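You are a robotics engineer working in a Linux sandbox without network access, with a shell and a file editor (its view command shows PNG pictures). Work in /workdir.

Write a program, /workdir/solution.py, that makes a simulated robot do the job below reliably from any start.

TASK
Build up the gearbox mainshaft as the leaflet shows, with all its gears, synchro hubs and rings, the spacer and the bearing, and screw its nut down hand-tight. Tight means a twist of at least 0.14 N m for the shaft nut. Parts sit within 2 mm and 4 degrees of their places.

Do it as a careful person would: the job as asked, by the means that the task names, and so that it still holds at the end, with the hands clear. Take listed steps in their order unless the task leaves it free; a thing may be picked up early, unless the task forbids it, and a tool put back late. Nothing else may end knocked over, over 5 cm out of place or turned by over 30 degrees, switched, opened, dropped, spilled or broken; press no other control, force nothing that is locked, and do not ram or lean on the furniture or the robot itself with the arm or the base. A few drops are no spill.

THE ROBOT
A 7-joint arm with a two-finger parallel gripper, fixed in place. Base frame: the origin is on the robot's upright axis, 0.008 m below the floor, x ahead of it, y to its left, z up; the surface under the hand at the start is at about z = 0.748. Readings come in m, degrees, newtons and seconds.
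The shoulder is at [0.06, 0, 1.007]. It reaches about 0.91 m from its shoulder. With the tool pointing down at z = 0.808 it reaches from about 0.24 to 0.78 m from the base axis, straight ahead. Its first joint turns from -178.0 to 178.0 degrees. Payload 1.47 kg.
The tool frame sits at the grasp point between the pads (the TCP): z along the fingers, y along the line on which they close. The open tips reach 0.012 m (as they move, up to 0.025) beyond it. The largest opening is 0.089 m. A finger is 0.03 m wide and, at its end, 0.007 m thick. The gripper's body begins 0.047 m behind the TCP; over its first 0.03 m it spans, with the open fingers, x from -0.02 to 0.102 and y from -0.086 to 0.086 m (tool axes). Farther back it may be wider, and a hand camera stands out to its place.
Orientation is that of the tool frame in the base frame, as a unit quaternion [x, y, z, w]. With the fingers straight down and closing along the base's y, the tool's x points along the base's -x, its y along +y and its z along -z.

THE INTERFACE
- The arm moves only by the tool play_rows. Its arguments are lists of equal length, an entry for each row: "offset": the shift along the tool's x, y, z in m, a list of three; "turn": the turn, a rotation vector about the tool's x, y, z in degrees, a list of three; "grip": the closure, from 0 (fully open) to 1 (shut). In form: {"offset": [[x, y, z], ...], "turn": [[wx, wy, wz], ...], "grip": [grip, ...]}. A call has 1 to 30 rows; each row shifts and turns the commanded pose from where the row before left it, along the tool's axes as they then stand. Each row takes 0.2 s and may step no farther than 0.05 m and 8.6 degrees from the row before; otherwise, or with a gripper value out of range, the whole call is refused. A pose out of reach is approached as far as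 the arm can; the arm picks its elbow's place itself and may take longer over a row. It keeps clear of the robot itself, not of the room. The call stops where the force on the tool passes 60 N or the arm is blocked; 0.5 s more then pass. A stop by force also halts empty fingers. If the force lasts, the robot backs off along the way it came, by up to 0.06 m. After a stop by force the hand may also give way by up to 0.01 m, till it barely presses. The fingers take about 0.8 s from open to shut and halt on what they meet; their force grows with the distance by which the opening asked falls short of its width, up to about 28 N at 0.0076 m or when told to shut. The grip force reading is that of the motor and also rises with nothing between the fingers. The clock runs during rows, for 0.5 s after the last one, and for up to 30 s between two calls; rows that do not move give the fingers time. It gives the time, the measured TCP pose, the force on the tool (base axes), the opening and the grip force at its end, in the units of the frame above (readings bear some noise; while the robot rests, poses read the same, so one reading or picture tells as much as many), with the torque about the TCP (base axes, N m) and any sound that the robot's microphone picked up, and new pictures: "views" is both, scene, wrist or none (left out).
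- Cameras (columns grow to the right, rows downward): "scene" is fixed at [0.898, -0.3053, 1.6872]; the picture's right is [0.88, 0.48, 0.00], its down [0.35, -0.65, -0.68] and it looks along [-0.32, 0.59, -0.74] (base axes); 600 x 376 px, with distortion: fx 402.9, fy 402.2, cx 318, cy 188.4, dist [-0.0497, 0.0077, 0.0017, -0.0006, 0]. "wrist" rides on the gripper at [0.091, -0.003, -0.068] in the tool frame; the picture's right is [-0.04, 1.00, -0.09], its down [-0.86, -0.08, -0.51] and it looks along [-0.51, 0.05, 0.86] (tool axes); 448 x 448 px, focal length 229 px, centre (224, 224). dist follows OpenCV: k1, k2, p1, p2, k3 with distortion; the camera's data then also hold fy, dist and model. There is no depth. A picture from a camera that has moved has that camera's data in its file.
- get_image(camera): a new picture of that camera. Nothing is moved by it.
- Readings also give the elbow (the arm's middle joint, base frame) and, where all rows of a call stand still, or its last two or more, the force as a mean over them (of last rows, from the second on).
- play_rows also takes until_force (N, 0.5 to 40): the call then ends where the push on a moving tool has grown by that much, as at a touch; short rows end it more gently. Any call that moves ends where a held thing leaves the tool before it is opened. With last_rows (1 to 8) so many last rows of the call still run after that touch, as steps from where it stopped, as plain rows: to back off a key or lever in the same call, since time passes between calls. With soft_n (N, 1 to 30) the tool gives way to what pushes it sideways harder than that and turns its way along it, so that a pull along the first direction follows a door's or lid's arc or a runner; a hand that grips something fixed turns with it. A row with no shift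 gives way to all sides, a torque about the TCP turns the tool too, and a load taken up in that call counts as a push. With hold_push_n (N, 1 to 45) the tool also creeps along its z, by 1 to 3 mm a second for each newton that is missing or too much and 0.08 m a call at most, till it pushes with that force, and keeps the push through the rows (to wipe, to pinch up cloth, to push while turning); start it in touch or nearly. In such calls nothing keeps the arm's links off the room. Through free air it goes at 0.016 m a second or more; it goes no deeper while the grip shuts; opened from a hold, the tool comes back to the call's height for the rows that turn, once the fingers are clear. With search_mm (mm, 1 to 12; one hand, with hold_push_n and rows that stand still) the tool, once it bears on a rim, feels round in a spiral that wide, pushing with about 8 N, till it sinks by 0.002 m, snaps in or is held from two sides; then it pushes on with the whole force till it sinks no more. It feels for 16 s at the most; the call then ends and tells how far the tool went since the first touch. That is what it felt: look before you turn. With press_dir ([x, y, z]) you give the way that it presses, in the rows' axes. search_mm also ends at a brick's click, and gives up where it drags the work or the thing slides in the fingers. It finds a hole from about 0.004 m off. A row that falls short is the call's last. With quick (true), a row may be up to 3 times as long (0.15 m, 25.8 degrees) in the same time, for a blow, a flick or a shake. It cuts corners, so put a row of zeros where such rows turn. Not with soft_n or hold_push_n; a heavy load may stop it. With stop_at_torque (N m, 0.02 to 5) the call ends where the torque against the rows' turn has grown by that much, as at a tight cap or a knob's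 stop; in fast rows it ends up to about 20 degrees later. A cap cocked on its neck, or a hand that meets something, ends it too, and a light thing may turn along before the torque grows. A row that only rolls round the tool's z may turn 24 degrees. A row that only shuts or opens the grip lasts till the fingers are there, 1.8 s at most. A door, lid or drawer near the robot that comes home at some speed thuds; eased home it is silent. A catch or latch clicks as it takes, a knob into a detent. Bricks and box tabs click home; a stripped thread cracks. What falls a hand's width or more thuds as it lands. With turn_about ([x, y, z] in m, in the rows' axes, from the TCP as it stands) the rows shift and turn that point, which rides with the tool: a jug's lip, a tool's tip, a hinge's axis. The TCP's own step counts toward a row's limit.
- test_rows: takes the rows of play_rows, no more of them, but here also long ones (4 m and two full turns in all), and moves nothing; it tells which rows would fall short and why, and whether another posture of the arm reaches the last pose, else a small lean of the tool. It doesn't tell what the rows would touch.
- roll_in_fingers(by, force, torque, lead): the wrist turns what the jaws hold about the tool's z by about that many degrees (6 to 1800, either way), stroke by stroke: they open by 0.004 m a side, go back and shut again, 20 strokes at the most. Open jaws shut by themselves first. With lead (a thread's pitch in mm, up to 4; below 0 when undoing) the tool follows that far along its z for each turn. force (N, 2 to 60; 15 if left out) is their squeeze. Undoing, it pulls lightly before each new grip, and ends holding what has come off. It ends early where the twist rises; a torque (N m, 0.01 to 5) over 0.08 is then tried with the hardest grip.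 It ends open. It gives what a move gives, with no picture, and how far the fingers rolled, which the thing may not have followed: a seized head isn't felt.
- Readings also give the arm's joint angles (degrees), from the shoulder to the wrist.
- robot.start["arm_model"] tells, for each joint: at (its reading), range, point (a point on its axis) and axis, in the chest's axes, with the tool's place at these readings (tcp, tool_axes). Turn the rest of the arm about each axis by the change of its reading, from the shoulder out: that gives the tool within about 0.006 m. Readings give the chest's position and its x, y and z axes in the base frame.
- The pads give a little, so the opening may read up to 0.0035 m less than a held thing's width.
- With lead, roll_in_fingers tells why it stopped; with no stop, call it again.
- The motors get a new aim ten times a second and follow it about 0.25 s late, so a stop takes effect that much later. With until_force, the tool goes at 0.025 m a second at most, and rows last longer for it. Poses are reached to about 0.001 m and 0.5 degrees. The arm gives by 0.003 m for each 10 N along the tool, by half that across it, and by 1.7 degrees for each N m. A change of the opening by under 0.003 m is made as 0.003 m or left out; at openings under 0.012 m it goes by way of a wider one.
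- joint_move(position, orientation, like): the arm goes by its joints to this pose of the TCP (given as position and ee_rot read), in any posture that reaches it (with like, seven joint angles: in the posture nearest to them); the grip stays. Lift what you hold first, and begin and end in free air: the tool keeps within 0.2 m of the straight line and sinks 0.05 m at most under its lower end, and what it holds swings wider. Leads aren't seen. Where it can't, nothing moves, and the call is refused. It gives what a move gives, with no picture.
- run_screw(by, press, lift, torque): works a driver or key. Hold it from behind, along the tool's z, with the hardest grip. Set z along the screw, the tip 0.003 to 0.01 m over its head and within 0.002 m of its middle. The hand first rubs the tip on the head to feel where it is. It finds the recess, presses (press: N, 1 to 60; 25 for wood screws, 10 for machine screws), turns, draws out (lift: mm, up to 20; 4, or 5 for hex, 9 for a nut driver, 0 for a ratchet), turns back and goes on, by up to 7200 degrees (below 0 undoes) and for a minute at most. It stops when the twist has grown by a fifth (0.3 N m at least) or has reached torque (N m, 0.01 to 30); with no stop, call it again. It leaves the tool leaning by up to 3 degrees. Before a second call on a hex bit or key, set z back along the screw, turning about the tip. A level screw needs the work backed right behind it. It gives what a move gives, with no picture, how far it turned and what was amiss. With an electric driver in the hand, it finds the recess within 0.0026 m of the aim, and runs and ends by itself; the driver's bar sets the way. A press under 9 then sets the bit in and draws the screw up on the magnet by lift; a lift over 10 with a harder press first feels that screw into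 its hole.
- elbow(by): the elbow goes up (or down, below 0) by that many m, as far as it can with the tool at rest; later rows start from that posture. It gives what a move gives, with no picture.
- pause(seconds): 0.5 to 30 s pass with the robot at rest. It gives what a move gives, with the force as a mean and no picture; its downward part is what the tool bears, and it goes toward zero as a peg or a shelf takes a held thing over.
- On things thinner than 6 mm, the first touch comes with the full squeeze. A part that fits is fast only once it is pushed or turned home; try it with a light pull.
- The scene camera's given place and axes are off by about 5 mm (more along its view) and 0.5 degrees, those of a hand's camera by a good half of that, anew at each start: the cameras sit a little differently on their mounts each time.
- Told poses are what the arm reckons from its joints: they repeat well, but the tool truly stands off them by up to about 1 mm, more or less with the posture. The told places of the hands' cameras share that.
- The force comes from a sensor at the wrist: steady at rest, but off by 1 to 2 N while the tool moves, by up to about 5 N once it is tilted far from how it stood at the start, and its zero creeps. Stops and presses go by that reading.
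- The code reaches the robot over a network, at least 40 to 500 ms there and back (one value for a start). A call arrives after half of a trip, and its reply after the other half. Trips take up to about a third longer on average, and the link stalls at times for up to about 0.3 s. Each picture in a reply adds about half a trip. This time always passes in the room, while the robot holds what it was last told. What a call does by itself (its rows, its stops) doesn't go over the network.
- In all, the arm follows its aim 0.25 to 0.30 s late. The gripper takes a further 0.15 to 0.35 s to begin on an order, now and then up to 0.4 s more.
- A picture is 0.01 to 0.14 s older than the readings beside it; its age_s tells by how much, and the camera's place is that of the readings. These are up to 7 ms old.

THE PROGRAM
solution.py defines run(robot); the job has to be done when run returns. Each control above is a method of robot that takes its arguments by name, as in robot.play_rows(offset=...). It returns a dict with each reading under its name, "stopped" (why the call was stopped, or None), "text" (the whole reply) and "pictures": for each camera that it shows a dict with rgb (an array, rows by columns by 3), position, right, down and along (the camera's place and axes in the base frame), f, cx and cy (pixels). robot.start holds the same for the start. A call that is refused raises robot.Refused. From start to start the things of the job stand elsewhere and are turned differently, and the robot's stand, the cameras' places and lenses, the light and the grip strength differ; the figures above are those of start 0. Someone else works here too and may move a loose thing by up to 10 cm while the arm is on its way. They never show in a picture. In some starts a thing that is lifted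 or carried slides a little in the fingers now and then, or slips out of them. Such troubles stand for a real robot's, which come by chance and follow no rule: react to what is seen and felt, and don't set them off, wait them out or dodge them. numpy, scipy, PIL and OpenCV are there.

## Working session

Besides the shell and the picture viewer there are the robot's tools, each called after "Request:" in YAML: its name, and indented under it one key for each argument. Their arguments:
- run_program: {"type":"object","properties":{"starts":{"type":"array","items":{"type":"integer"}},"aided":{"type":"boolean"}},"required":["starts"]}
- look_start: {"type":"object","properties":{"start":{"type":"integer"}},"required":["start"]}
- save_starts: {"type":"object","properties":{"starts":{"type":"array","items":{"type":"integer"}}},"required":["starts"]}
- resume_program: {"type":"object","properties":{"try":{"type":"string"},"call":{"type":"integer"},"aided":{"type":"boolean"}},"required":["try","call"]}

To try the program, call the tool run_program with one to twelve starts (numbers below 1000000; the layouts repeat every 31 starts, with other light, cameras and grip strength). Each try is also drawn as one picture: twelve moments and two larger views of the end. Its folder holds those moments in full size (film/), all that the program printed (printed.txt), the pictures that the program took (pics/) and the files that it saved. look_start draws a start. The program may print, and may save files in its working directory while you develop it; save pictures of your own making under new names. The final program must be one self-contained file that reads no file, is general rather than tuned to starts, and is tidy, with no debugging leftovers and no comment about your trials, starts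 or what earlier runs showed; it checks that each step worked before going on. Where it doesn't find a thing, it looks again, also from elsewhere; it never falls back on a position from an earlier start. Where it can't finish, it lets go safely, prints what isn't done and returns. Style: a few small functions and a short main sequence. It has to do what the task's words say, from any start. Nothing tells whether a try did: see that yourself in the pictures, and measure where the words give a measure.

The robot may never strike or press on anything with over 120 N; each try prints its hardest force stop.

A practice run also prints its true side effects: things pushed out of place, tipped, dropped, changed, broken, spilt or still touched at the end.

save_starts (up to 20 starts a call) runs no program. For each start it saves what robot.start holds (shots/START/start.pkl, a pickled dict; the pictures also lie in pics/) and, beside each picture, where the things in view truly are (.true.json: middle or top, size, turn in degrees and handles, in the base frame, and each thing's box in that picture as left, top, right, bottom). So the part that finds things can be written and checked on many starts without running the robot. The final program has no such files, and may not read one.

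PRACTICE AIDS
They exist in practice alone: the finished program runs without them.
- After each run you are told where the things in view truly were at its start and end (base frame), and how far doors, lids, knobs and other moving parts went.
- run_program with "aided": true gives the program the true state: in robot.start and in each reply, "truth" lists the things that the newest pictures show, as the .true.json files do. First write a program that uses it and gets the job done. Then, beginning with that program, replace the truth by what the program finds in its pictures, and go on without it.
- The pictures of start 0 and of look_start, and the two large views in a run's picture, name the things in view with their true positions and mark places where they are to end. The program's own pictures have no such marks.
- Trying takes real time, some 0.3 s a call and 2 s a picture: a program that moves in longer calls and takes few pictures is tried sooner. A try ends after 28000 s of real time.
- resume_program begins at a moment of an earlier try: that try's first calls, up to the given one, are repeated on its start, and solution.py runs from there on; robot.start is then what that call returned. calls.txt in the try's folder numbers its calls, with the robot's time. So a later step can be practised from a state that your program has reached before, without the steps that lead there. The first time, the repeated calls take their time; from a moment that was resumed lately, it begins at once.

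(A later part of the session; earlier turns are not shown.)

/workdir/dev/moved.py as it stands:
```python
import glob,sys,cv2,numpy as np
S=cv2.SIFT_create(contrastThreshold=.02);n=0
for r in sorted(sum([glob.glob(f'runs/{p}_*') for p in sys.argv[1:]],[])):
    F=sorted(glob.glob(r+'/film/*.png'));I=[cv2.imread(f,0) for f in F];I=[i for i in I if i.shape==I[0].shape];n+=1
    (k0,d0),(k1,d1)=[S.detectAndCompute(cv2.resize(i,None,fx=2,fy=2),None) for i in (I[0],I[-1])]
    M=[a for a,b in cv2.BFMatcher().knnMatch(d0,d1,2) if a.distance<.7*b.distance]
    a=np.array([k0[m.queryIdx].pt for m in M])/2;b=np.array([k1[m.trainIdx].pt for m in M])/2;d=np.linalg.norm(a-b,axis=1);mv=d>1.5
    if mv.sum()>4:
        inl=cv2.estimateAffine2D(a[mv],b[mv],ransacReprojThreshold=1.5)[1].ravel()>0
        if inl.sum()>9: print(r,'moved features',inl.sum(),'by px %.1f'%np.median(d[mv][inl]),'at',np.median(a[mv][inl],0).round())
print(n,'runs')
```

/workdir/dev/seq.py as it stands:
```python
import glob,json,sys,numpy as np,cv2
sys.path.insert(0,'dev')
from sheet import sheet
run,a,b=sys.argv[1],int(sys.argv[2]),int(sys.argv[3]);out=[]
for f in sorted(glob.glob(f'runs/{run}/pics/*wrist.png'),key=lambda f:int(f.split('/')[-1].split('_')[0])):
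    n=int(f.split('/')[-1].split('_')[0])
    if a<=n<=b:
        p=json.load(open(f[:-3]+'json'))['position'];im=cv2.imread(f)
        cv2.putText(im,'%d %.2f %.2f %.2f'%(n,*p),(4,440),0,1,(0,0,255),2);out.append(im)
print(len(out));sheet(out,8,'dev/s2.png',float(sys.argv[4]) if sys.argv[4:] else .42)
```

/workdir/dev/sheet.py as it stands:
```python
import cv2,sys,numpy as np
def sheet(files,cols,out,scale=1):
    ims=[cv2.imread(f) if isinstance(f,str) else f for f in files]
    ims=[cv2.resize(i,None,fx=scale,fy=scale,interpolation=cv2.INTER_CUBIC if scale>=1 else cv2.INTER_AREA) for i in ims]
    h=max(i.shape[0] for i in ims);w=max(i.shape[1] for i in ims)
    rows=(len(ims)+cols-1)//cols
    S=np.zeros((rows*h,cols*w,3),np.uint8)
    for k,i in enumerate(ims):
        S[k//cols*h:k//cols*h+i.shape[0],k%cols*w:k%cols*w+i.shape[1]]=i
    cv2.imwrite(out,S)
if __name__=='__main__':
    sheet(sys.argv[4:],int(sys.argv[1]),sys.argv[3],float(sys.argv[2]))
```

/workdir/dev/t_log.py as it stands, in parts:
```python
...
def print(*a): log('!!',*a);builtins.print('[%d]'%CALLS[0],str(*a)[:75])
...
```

```bash
cd /workdir && sed -n 170,290p runs/041_start328/calls.txt | awk '{printf "%s:%s%s ", $1,$2,($4=="joint_move"?"J":"")}'; python3 dev/seq.py 041_start328 150 312
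```

```text
170:343.6 171:346.8 172:349.4J 173:350.4 174:352.2J 175:354.0 176:355.4J 177:356.4 178:357.9J 179:358.9 180:360.1J 181:361.1 182:365.1J 183:366.9 184:367.8 185:368.8 186:372.0 187:374.0J 188:376.6 189:378.3 190:379.3 191:383.2 192:386.4J 193:387.4 194:388.7J 195:389.7 196:391.8J 197:393.5 198:394.8J 199:395.8 200:397.2J 201:398.2 202:401.3J 203:403.1 204:404.1 205:405.1 206:409.0 207:411.8J 208:413.7 209:414.6 210:415.6 211:418.8 212:421.9J 213:423.7 214:425.6J 215:427.3 216:428.6J 217:429.6 218:431.1J 219:432.1 220:433.9J 221:434.9 222:438.8J 223:440.2 224:441.2 225:442.1 226:444.7 227:445.5J 228:446.9 229:447.8 230:448.8 231:451.7 232:454.0J 233:456.2 234:457.0 235:457.8 236:458.6 237:462.9 238:463.7 239:464.5 240:465.3 241:467.2 242:468.6 243:470.1 244:471.1 245:472.7 246:474.9 247:477.1J 248:478.4 249:479.8 250:486.4 251:492.9 252:495.3 253:498.4 254:500.5J 255:502.3 256:503.3 257:504.3 258:507.4 259:510.3J 260:512.0 261:513.5J 262:514.5 263:516.5J 264:518.3 265:519.5J 266:520.5 267:522.5J 268:524.5 269:528.3J 270:530.2 271:531.2 272:532.1 273:535.3 274:536.2J 275:538.0 276:539.0 277:539.9 278:543.1 279:545.5J 280:547.3 281:548.3 282:549.2 283:552.4 284:555.0J 285:556.0 286:557.1J 287:558.0 288:560.1J 289:561.9 290:564.2J 36
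```

View /workdir/dev/s2.png

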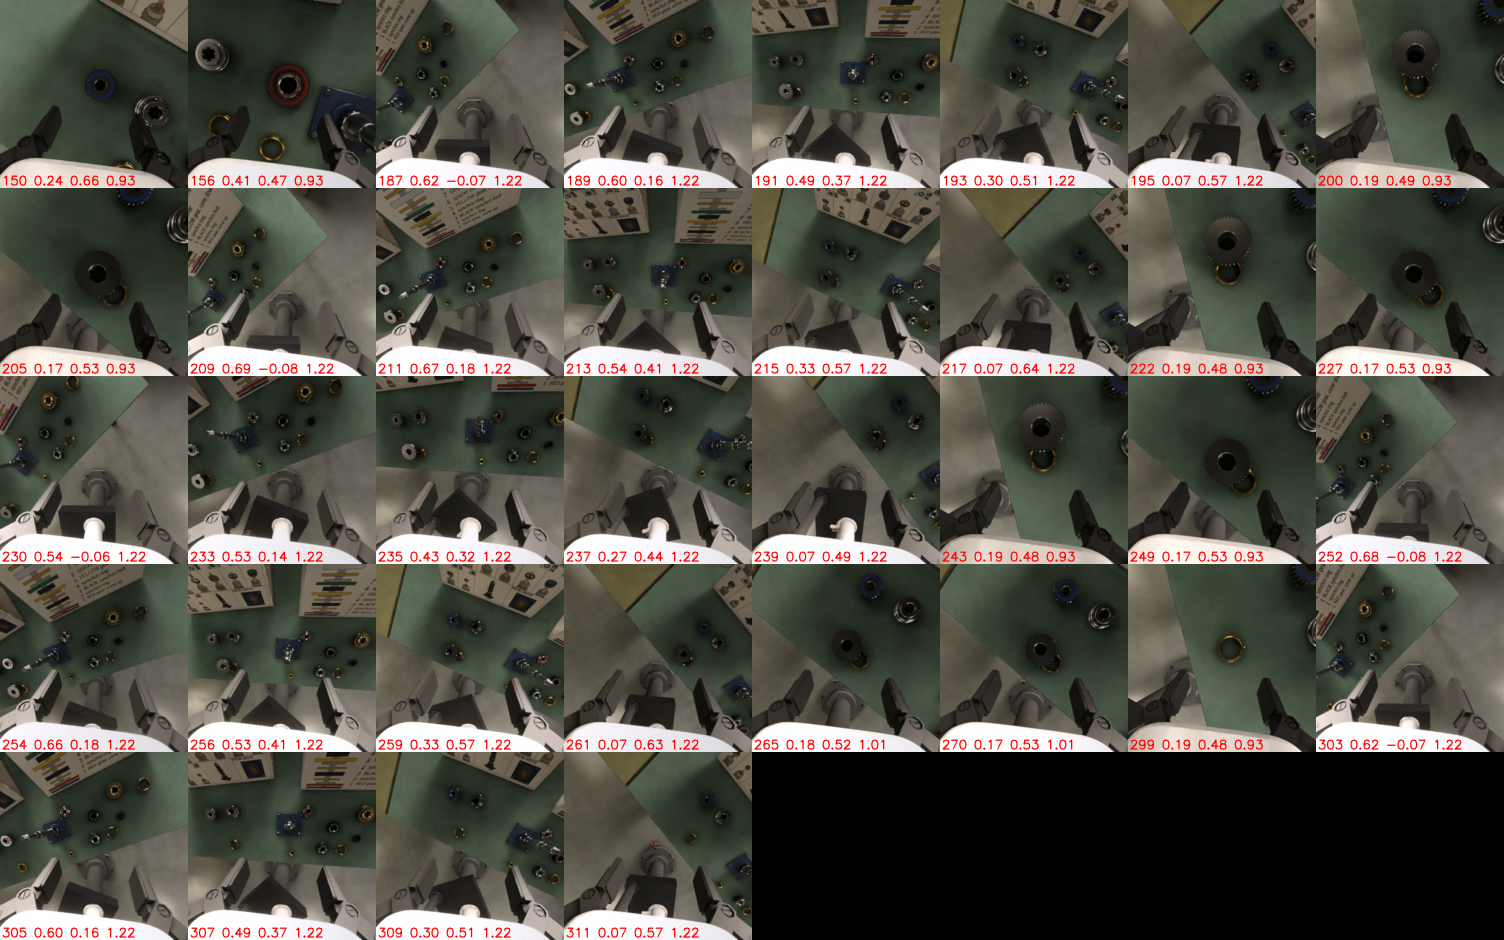

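Request:
run_program:
  starts: [404,405,406,407,408,410,411,412,413,414,416,417]

```text
start 404: the program ran to its end; ended at 1526 s after 645 calls; force stops 0; side effects: none; picture: runs/042_start404/film.png
truly, at the start (base frame, m): red ringed gear middle [0.762, 0.071, 0.757], turned -171.0 degrees; synchro ring middle [0.285, 0.745, 0.749], turned -115.0 degrees; black synchro hub middle [0.243, 0.56, 0.755], turned 45.0 degrees; synchro ring middle [0.022, 0.626, 0.749], turned 9.0 degrees; yellow ringed gear middle [0.367, 0.231, 0.761], turned -37.0 degrees; spacer collar middle [0.346, 0.343, 0.749], turned -108.0 degrees; green ringed gear middle [0.252, 0.412, 0.756], turned 129.0 degrees; synchro ring middle [0.522, 0.175, 0.749], turned -89.0 degrees; silver synchro hub middle [0.396, 0.568, 0.755], turned -48.0 degrees; synchro ring middle [0.658, 0.19, 0.749], turned 134.0 degrees; blue ringed gear middle [0.636, -0.02, 0.756], turned 127.0 degrees; ball bearing middle [0.456, 0.097, 0.751], turned 57.0 degrees; shaft nut middle [0.6, 0.263, 0.751], turned 25.0 degrees
truly, at the end (base frame, m): red ringed gear middle [0.437, 0.353, 0.792], turned -123.0 degrees; yellow ringed gear middle [0.437, 0.353, 0.842], turned -75.0 degrees; green ringed gear middle [0.437, 0.353, 0.88], turned -166.0 degrees; silver synchro hub middle [0.437, 0.353, 0.903], turned -49.0 degrees; synchro ring middle [0.438, 0.353, 0.914], turned 148.0 degrees; blue ringed gear middle [0.437, 0.353, 0.925], turned 148.0 degrees; ball bearing middle [0.437, 0.353, 0.944], turned -27.0 degrees; shaft nut middle [0.437, 0.353, 0.959], turned 172.0 degrees
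spacer collar: stopped in row 13: the held thing left the tool; the commanded pose is now the measured one
spacer collar: stopped in row 4: the held thing left the tool; the commanded pose is now the measured one
The mainshaft is built up and its nut is tight.

start 405: the program ran to its end; ended at 1332 s after 552 calls; force stops 0; side effects: none; picture: runs/042_start405/film.png
truly, at the start (base frame, m): red ringed gear middle [0.661, 0.123, 0.752], turned 14.0 degrees; synchro ring middle [0.289, 0.448, 0.744], turned -101.0 degrees; black synchro hub middle [0.146, 0.396, 0.75], turned -126.0 degrees; synchro ring middle [0.73, 0.027, 0.744], turned 106.0 degrees; yellow ringed gear middle [0.568, 0.363, 0.757], turned 19.0 degrees; spacer collar middle [0.185, 0.333, 0.744], turned -73.0 degrees; green ringed gear middle [0.334, 0.166, 0.752], turned 143.0 degrees; synchro ring middle [0.273, 0.263, 0.744], turned -34.0 degrees; silver synchro hub middle [0.413, 0.074, 0.75], turned 45.0 degrees; synchro ring middle [0.007, 0.543, 0.744], turned 75.0 degrees; blue ringed gear middle [0.19, 0.549, 0.752], turned 146.0 degrees; ball bearing middle [0.435, 0.219, 0.746], turned 92.0 degrees; shaft nut middle [0.454, 0.424, 0.746], turned -95.0 degrees
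truly, at the end (base frame, m): red ringed gear middle [0.349, 0.362, 0.791], turned 32.0 degrees; synchro ring middle [0.348, 0.363, 0.927], turned 148.0 degrees; yellow ringed gear middle [0.348, 0.363, 0.847], turned 22.0 degrees; green ringed gear middle [0.348, 0.363, 0.889], turned 87.0 degrees; silver synchro hub middle [0.348, 0.363, 0.914], turned 10.0 degrees; blue ringed gear middle [0.348, 0.363, 0.939], turned 87.0 degrees; ball bearing middle [0.348, 0.363, 0.96], turned 17.0 degrees; shaft nut middle [0.348, 0.363, 0.976], turned -99.0 degrees
silver hub: the jaws missed it
The mainshaft is built up and its nut is tight.

start 406: the program ran to its end; ended at 1218 s after 510 calls; force stops 0; side effects: none; picture: runs/042_start406/film.png
truly, at the start (base frame, m): red ringed gear middle [0.816, 0.094, 0.753], turned -14.0 degrees; synchro ring middle [0.332, 0.334, 0.745], turned 48.0 degrees; black synchro hub middle [0.47, 0.168, 0.751], turned -6.0 degrees; synchro ring middle [0.803, -0.147, 0.745], turned 66.0 degrees; yellow ringed gear middle [0.656, 0.012, 0.757], turned 111.0 degrees; spacer collar middle [0.42, 0.37, 0.745], turned -145.0 degrees; green ringed gear middle [0.3, 0.535, 0.752], turned 166.0 degrees; synchro ring middle [0.509, 0.011, 0.745], turned -130.0 degrees; silver synchro hub middle [0.417, 0.286, 0.751], turned -163.0 degrees; synchro ring middle [0.7, -0.102, 0.745], turned -162.0 degrees; blue ringed gear middle [0.233, 0.665, 0.752], turned -93.0 degrees; ball bearing middle [0.419, 0.5, 0.747], turned 51.0 degrees; shaft nut middle [0.554, 0.105, 0.747], turned -122.0 degrees
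truly, at the end (base frame, m): red ringed gear middle [0.546, 0.261, 0.79], turned 23.0 degrees; synchro ring middle [0.546, 0.261, 0.919], turned 88.0 degrees; yellow ringed gear middle [0.546, 0.262, 0.843], turned 158.0 degrees; green ringed gear middle [0.546, 0.262, 0.883], turned 170.0 degrees; silver synchro hub middle [0.546, 0.261, 0.907], turned -172.0 degrees; blue ringed gear middle [0.546, 0.262, 0.931], turned -129.0 degrees; ball bearing middle [0.546, 0.261, 0.951], turned 36.0 degrees; shaft nut middle [0.546, 0.261, 0.966], turned 40.0 degrees
The mainshaft is built up and its nut is tight.

start 407: the program ran to its end; ended at 1145 s after 486 calls; force stops 0; side effects: none; picture: runs/042_start407/film.png
truly, at the start (base frame, m): red ringed gear middle [0.708, 0.06, 0.755], turned 162.0 degrees; synchro ring middle [0.611, 0.394, 0.748], turned 31.0 degrees; black synchro hub middle [0.381, 0.642, 0.754], turned -111.0 degrees; synchro ring middle [0.563, 0.285, 0.748], turned 41.0 degrees; yellow ringed gear middle [0.334, 0.443, 0.759], turned 28.0 degrees; spacer collar middle [0.834, 0.157, 0.748], turned 98.0 degrees; green ringed gear middle [0.7, 0.235, 0.755], turned 144.0 degrees; synchro ring middle [0.709, 0.43, 0.748], turned -125.0 degrees; silver synchro hub middle [0.202, 0.537, 0.754], turned -35.0 degrees; synchro ring middle [0.206, 0.662, 0.748], turned 82.0 degrees; blue ringed gear middle [0.426, 0.297, 0.755], turned -172.0 degrees; ball bearing middle [0.515, 0.2, 0.75], turned 30.0 degrees; shaft nut middle [0.248, 0.757, 0.75], turned 133.0 degrees
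truly, at the end (base frame, m): red ringed gear middle [0.487, 0.402, 0.789], turned -152.0 degrees; synchro ring middle [0.486, 0.402, 0.909], turned 26.0 degrees; yellow ringed gear middle [0.487, 0.402, 0.838], turned 68.0 degrees; green ringed gear middle [0.487, 0.402, 0.876], turned 178.0 degrees; silver synchro hub middle [0.487, 0.402, 0.898], turned -105.0 degrees; blue ringed gear middle [0.486, 0.402, 0.92], turned -176.0 degrees; ball bearing middle [0.487, 0.402, 0.938], turned -9.0 degrees; shaft nut middle [0.486, 0.402, 0.952], turned 16.0 degrees
The mainshaft is built up and its nut is tight.

start 408: the program ran to its end; ended at 1337 s after 516 calls; force stops 0; side effects: none; picture: runs/042_start408/film.png
truly, at the start (base frame, m): red ringed gear middle [0.467, 0.516, 0.763], turned -4.0 degrees; synchro ring middle [0.591, 0.075, 0.755], turned -102.0 degrees; black synchro hub middle [0.468, 0.17, 0.761], turned 164.0 degrees; synchro ring middle [0.544, 0.419, 0.755], turned -153.0 degrees; yellow ringed gear middle [0.634, 0.18, 0.767], turned -170.0 degrees; spacer collar middle [0.461, 0.347, 0.755], turned -57.0 degrees; green ringed gear middle [0.329, 0.319, 0.762], turned -48.0 degrees; synchro ring middle [0.09, 0.693, 0.755], turned 12.0 degrees; silver synchro hub middle [0.076, 0.56, 0.761], turned 97.0 degrees; synchro ring middle [0.415, 0.239, 0.755], turned -82.0 degrees; blue ringed gear middle [0.533, 0.294, 0.762], turned -122.0 degrees; ball bearing middle [-0.062, 0.64, 0.757], turned 142.0 degrees; shaft nut middle [0.162, 0.484, 0.757], turned 63.0 degrees
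truly, at the end (base frame, m): red ringed gear middle [0.328, 0.459, 0.8], turned 1.0 degrees; synchro ring middle [0.328, 0.459, 0.931], turned -13.0 degrees; yellow ringed gear middle [0.328, 0.459, 0.854], turned -99.0 degrees; green ringed gear middle [0.328, 0.46, 0.894], turned -113.0 degrees; silver synchro hub middle [0.328, 0.459, 0.919], turned 24.0 degrees; blue ringed gear middle [0.328, 0.459, 0.943], turned -57.0 degrees; ball bearing middle [0.328, 0.459, 0.963], turned 104.0 degrees; shaft nut middle [0.328, 0.459, 0.979], turned -83.0 degrees
red gear: stopped in row 7: the held thing left the tool; the commanded pose is now the measured one
The mainshaft is built up and its nut is tight.

start 410: the program ran to its end; ended at 1509 s after 627 calls; force stops 0; side effects: none; picture: runs/042_start410/film.png
truly, at the start (base frame, m): red ringed gear middle [0.264, 0.266, 0.758], turned 10.0 degrees; synchro ring middle [0.705, 0.188, 0.75], turned -150.0 degrees; black synchro hub middle [0.91, 0.022, 0.756], turned 92.0 degrees; synchro ring middle [0.404, 0.3, 0.75], turned -90.0 degrees; yellow ringed gear middle [0.543, 0.078, 0.762], turned -51.0 degrees; spacer collar middle [0.734, 0.117, 0.75], turned 68.0 degrees; green ringed gear middle [0.327, 0.4, 0.757], turned -115.0 degrees; synchro ring middle [0.145, 0.404, 0.75], turned 107.0 degrees; silver synchro hub middle [0.836, 0.05, 0.756], turned -155.0 degrees; synchro ring middle [0.71, -0.029, 0.75], turned 73.0 degrees; blue ringed gear middle [0.44, 0.164, 0.757], turned -82.0 degrees; ball bearing middle [0.874, 0.16, 0.752], turned 14.0 degrees; shaft nut middle [0.618, 0.336, 0.752], turned 138.0 degrees
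truly, at the end (base frame, m): red ringed gear middle [0.56, 0.233, 0.793], turned -127.0 degrees; synchro ring middle [0.561, 0.233, 0.892], turned -141.0 degrees; black synchro hub middle [0.56, 0.233, 0.816], turned 149.0 degrees; yellow ringed gear middle [0.56, 0.233, 0.844], turned -101.0 degrees; green ringed gear middle [0.56, 0.233, 0.882], turned 148.0 degrees; synchro ring middle [0.561, 0.233, 0.804], turned -68.0 degrees; silver synchro hub middle [0.56, 0.233, 0.905], turned -150.0 degrees; synchro ring middle [0.56, 0.234, 0.917], turned 96.0 degrees; blue ringed gear middle [0.56, 0.233, 0.928], turned -138.0 degrees; ball bearing middle [0.56, 0.233, 0.947], turned -6.0 degrees; shaft nut middle [0.56, 0.233, 0.962], turned 7.0 degrees
spacer collar: stopped in row 5: the held thing left the tool; the commanded pose is now the measured one
synchro ring: stopped in row 4: the held thing left the tool; the commanded pose is now the measured one
synchro ring: it does not sit right in the fingers
The mainshaft is built up and its nut is tight.

start 411: the program ran to its end; ended at 1280 s after 525 calls; force stops 0; side effects: none; picture: runs/042_start411/film.png
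truly, at the start (base frame, m): red ringed gear middle [0.768, 0.051, 0.761], turned -166.0 degrees; synchro ring middle [0.302, 0.345, 0.754], turned 20.0 degrees; black synchro hub middle [0.57, 0.158, 0.759], turned -83.0 degrees; synchro ring middle [0.626, 0.245, 0.754], turned -166.0 degrees; yellow ringed gear middle [0.412, 0.202, 0.765], turned -142.0 degrees; spacer collar middle [0.305, 0.443, 0.754], turned 95.0 degrees; green ringed gear middle [0.675, -0.064, 0.761], turned -139.0 degrees; synchro ring middle [0.739, 0.204, 0.754], turned -142.0 degrees; silver synchro hub middle [0.584, 0.319, 0.759], turned 8.0 degrees; synchro ring middle [0.705, 0.131, 0.754], turned 151.0 degrees; blue ringed gear middle [0.166, 0.591, 0.761], turned -74.0 degrees; ball bearing middle [0.391, 0.383, 0.756], turned -143.0 degrees; shaft nut middle [0.33, 0.561, 0.756], turned 25.0 degrees
truly, at the end (base frame, m): red ringed gear middle [0.484, 0.301, 0.795], turned -143.0 degrees; yellow ringed gear middle [0.484, 0.301, 0.843], turned 168.0 degrees; green ringed gear middle [0.484, 0.301, 0.88], turned -107.0 degrees; silver synchro hub middle [0.484, 0.301, 0.902], turned 3.0 degrees; blue ringed gear middle [0.484, 0.301, 0.923], turned -139.0 degrees; ball bearing middle [0.484, 0.301, 0.942], turned -102.0 degrees; shaft nut middle [0.484, 0.301, 0.956], turned -81.0 degrees
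synchro ring: the jaws missed it
The mainshaft is built up and its nut is tight.

start 412: the program ran to its end; ended at 1186 s after 517 calls; force stops 1, the hardest at 61 N; side effects: none; picture: runs/042_start412/film.png
truly, at the start (base frame, m): red ringed gear middle [0.642, 0.446, 0.753], turned -63.0 degrees; synchro ring middle [0.394, 0.298, 0.745], turned -126.0 degrees; black synchro hub middle [0.317, 0.678, 0.751], turned 104.0 degrees; synchro ring middle [0.591, 0.354, 0.745], turned 57.0 degrees; yellow ringed gear middle [0.713, 0.192, 0.757], turned 154.0 degrees; spacer collar middle [0.162, 0.63, 0.745], turned 76.0 degrees; green ringed gear middle [0.36, 0.398, 0.753], turned -59.0 degrees; synchro ring middle [0.558, 0.264, 0.745], turned -3.0 degrees; silver synchro hub middle [0.803, 0.298, 0.751], turned 159.0 degrees; synchro ring middle [0.474, 0.311, 0.745], turned -163.0 degrees; blue ringed gear middle [0.516, 0.523, 0.753], turned -61.0 degrees; ball bearing middle [0.668, 0.312, 0.747], turned -127.0 degrees; shaft nut middle [0.168, 0.566, 0.747], turned -87.0 degrees
truly, at the end (base frame, m): red ringed gear middle [0.502, 0.415, 0.79], turned -41.0 degrees; synchro ring middle [0.502, 0.415, 0.802], turned 178.0 degrees; black synchro hub middle [0.502, 0.415, 0.815], turned -38.0 degrees; synchro ring middle [0.501, 0.416, 0.896], turned 43.0 degrees; yellow ringed gear middle [0.502, 0.415, 0.844], turned -164.0 degrees; green ringed gear middle [0.502, 0.415, 0.885], turned -35.0 degrees; synchro ring middle [0.502, 0.416, 0.922], turned -19.0 degrees; silver synchro hub middle [0.502, 0.416, 0.909], turned -158.0 degrees; synchro ring middle [0.501, 0.415, 0.828], turned -122.0 degrees; blue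 ringed gear middle [0.502, 0.415, 0.934], turned -44.0 degrees; ball bearing middle [0.502, 0.415, 0.954], turned -98.0 degrees; shaft nut middle [0.502, 0.415, 0.97], turned -128.0 degrees
black hub: out of reach
The mainshaft is built up and its nut is tight.

start 413: the program ran to its end; ended at 1133 s after 492 calls; force stops 0; side effects: none; picture: runs/042_start413/film.png
truly, at the start (base frame, m): red ringed gear middle [0.549, -0.426, 0.757], turned 96.0 degrees; synchro ring middle [0.315, -0.646, 0.749], turned 148.0 degrees; black synchro hub middle [0.679, -0.33, 0.755], turned 102.0 degrees; synchro ring middle [0.431, -0.365, 0.749], turned 131.0 degrees; yellow ringed gear middle [0.142, -0.587, 0.762], turned -121.0 degrees; spacer collar middle [0.398, -0.278, 0.749], turned 42.0 degrees; green ringed gear middle [0.064, -0.651, 0.757], turned 46.0 degrees; synchro ring middle [0.238, -0.432, 0.749], turned -70.0 degrees; silver synchro hub middle [0.629, -0.236, 0.755], turned -100.0 degrees; synchro ring middle [0.104, -0.495, 0.749], turned 79.0 degrees; blue ringed gear middle [-0.041, -0.734, 0.757], turned -41.0 degrees; ball bearing middle [0.46, -0.469, 0.751], turned 57.0 degrees; shaft nut middle [0.463, -0.312, 0.751], turned 119.0 degrees
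truly, at the end (base frame, m): red ringed gear middle [0.307, -0.538, 0.796], turned 70.0 degrees; yellow ringed gear middle [0.308, -0.538, 0.852], turned -131.0 degrees; green ringed gear middle [0.307, -0.538, 0.895], turned 66.0 degrees; silver synchro hub middle [0.307, -0.538, 0.92], turned -147.0 degrees; synchro ring middle [0.307, -0.539, 0.933], turned 40.0 degrees; blue ringed gear middle [0.308, -0.539, 0.946], turned -24.0 degrees; ball bearing middle [0.308, -0.539, 0.967], turned 60.0 degrees; shaft nut middle [0.307, -0.538, 0.983], turned 67.0 degrees; mainshaft chart middle [0.317, -0.875, 0.867], turned -137.0 degrees
The mainshaft is built up and its nut is tight.

start 414: the program ran to its end; ended at 1272 s after 531 calls; force stops 0; side effects: none; picture: runs/042_start414/film.png
truly, at the start (base frame, m): red ringed gear middle [0.671, 0.273, 0.756], turned -120.0 degrees; synchro ring middle [0.35, 0.41, 0.748], turned -158.0 degrees; black synchro hub middle [0.126, 0.531, 0.754], turned 2.0 degrees; synchro ring middle [0.007, 0.536, 0.748], turned -143.0 degrees; yellow ringed gear middle [0.854, 0.099, 0.761], turned 57.0 degrees; spacer collar middle [0.196, 0.508, 0.748], turned 128.0 degrees; green ringed gear middle [0.332, 0.493, 0.756], turned 46.0 degrees; synchro ring middle [0.491, 0.254, 0.748], turned 35.0 degrees; silver synchro hub middle [0.429, 0.303, 0.754], turned 103.0 degrees; synchro ring middle [0.551, 0.336, 0.748], turned -64.0 degrees; blue ringed gear middle [0.196, 0.661, 0.756], turned -165.0 degrees; ball bearing middle [0.685, 0.123, 0.75], turned 103.0 degrees; shaft nut middle [0.617, 0.368, 0.75], turned 29.0 degrees
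truly, at the end (base frame, m): red ringed gear middle [0.472, 0.418, 0.794], turned -99.0 degrees; synchro ring middle [0.471, 0.418, 0.832], turned 165.0 degrees; black synchro hub middle [0.471, 0.418, 0.819], turned -30.0 degrees; synchro ring middle [0.472, 0.418, 0.806], turned 116.0 degrees; yellow ringed gear middle [0.471, 0.419, 0.849], turned 120.0 degrees; green ringed gear middle [0.471, 0.418, 0.89], turned 58.0 degrees; synchro ring middle [0.471, 0.419, 0.928], turned 0.0 degrees; silver synchro hub middle [0.471, 0.418, 0.915], turned 90.0 degrees; synchro ring middle [0.471, 0.418, 0.901], turned -92.0 degrees; blue ringed gear middle [0.471, 0.418, 0.94], turned 152.0 degrees; ball bearing middle [0.471, 0.419, 0.96], turned 149.0 degrees; shaft nut middle [0.471, 0.418, 0.976], turned 69.0 degrees; mainshaft chart middle [0.77, 0.498, 0.872], turned -27.0 degrees
The mainshaft is built up and its nut is tight.

start 416: the program ran to its end; ended at 1632 s after 640 calls; force stops 0; side effects: none; picture: runs/042_start416/film.png
truly, at the start (base frame, m): red ringed gear middle [0.531, -0.177, 0.747], turned 90.0 degrees; synchro ring middle [0.637, -0.239, 0.739], turned 173.0 degrees; black synchro hub middle [0.499, 0.305, 0.745], turned -91.0 degrees; synchro ring middle [0.38, 0.548, 0.739], turned -111.0 degrees; yellow ringed gear middle [0.621, 0.497, 0.751], turned -117.0 degrees; spacer collar middle [0.389, 0.398, 0.739], turned 133.0 degrees; green ringed gear middle [0.713, 0.099, 0.746], turned -106.0 degrees; synchro ring middle [0.48, -0.076, 0.739], turned -163.0 degrees; silver synchro hub middle [0.565, -0.059, 0.745], turned 163.0 degrees; synchro ring middle [0.668, -0.007, 0.739], turned -81.0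 degrees; blue ringed gear middle [0.487, 0.029, 0.746], turned -125.0 degrees; ball bearing middle [0.445, 0.114, 0.741], turned 130.0 degrees; shaft nut middle [0.832, -0.08, 0.741], turned -178.0 degrees
truly, at the end (base frame, m): red ringed gear middle [0.575, 0.113, 0.782], turned 179.0 degrees; synchro ring middle [0.575, 0.114, 0.906], turned -142.0 degrees; yellow ringed gear middle [0.575, 0.113, 0.833], turned -130.0 degrees; green ringed gear middle [0.575, 0.113, 0.871], turned -113.0 degrees; silver synchro hub middle [0.575, 0.113, 0.894], turned 165.0 degrees; blue ringed gear middle [0.575, 0.113, 0.917], turned 128.0 degrees; ball bearing middle [0.575, 0.113, 0.936], turned -176.0 degrees; shaft nut middle [0.575, 0.113, 0.951], turned 153.0 degrees
synchro ring: stopped in row 4: the held thing left the tool; the commanded pose is now the measured one
blue gear: stopped in row 16: the held thing left the tool; the commanded pose is now the measured one
shaft nut: stopped in row 6: the held thing left the tool; the commanded pose is now the measured one
The mainshaft is built up and its nut is tight.

start 417: the program ran to its end; ended at 1335 s after 507 calls; force stops 0; side effects: none; picture: runs/042_start417/film.png
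truly, at the start (base frame, m): red ringed gear middle [0.428, 0.326, 0.76], turned -149.0 degrees; synchro ring middle [0.405, 0.424, 0.751], turned 74.0 degrees; black synchro hub middle [0.246, 0.506, 0.758], turned -89.0 degrees; synchro ring middle [0.699, 0.055, 0.751], turned 29.0 degrees; yellow ringed gear middle [0.694, -0.2, 0.764], turned 93.0 degrees; spacer collar middle [0.224, 0.402, 0.751], turned 44.0 degrees; green ringed gear middle [0.594, 0.294, 0.759], turned 164.0 degrees; synchro ring middle [0.872, -0.034, 0.751], turned 79.0 degrees; silver synchro hub middle [0.608, -0.078, 0.758], turned -80.0 degrees; synchro ring middle [0.479, 0.044, 0.751], turned -88.0 degrees; blue ringed gear middle [0.674, 0.194, 0.759], turned -175.0 degrees; ball bearing middle [0.568, 0.408, 0.754], turned -41.0 degrees; shaft nut middle [0.421, 0.108, 0.754], turned -72.0 degrees
truly, at the end (base frame, m): red ringed gear middle [0.549, 0.181, 0.799], turned -117.0 degrees; yellow ringed gear middle [0.55, 0.181, 0.855], turned 139.0 degrees; green ringed gear middle [0.549, 0.18, 0.897], turned 94.0 degrees; synchro ring middle [0.55, 0.18, 0.935], turned 129.0 degrees; silver synchro hub middle [0.549, 0.18, 0.923], turned -56.0 degrees; blue ringed gear middle [0.549, 0.18, 0.948], turned 165.0 degrees; ball bearing middle [0.55, 0.18, 0.969], turned -53.0 degrees; shaft nut middle [0.549, 0.18, 0.985], turned -6.0 degrees
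green gear: it does not sit right in the fingers
The mainshaft is built up and its nut is tight.
```

```bash
cd /workdir && python3 dev/moved.py 042; python3 - <<'E'
import numpy as np
# true heights: ring on the bench at the start; red, yellow, green, silver, blue, bearing, nut at the end
T={404:(.749,.792,.842,.88,.903,.925,.944,.959),405:(.744,.791,.847,.889,.914,.939,.96,.976),406:(.745,.79,.843,.883,.907,.931,.951,.966),
407:(.748,.789,.838,.876,.898,.92,.938,.952),408:(.755,.8,.854,.894,.919,.943,.963,.979),410:(.75,.793,.844,.882,.905,.928,.947,.962),
411:(.754,.795,.843,.88,.902,.923,.942,.956),412:(.745,.79,.844,.885,.909,.934,.954,.97),413:(.749,.796,.852,.895,.92,.946,.967,.983),
414:(.748,.794,.849,.89,.915,.94,.96,.976),416:(.739,.782,.833,.871,.894,.917,.936,.951),417:(.751,.799,.855,.897,.923,.948,.969,.985)}
n=np.array([5,49,101,140.5,164,187.5,207,222])
for k,v in T.items():
    p=np.polyfit(n,v,1);print(k,'scale %.3f'%(p[0]*1e3),'worst %.1f mm'%(np.abs(np.polyval(p,n)-v).max()*1e3))
E
```

```text
12 runs
404 scale 0.965 worst 0.4 mm
405 scale 1.069 worst 0.3 mm
406 scale 1.019 worst 0.2 mm
407 scale 0.942 worst 0.5 mm
408 scale 1.032 worst 0.6 mm
410 scale 0.975 worst 0.3 mm
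411 scale 0.930 worst 0.7 mm
412 scale 1.037 worst 0.5 mm
413 scale 1.080 worst 0.4 mm
414 scale 1.051 worst 0.3 mm
416 scale 0.975 worst 0.3 mm
417 scale 1.078 worst 0.3 mm
```

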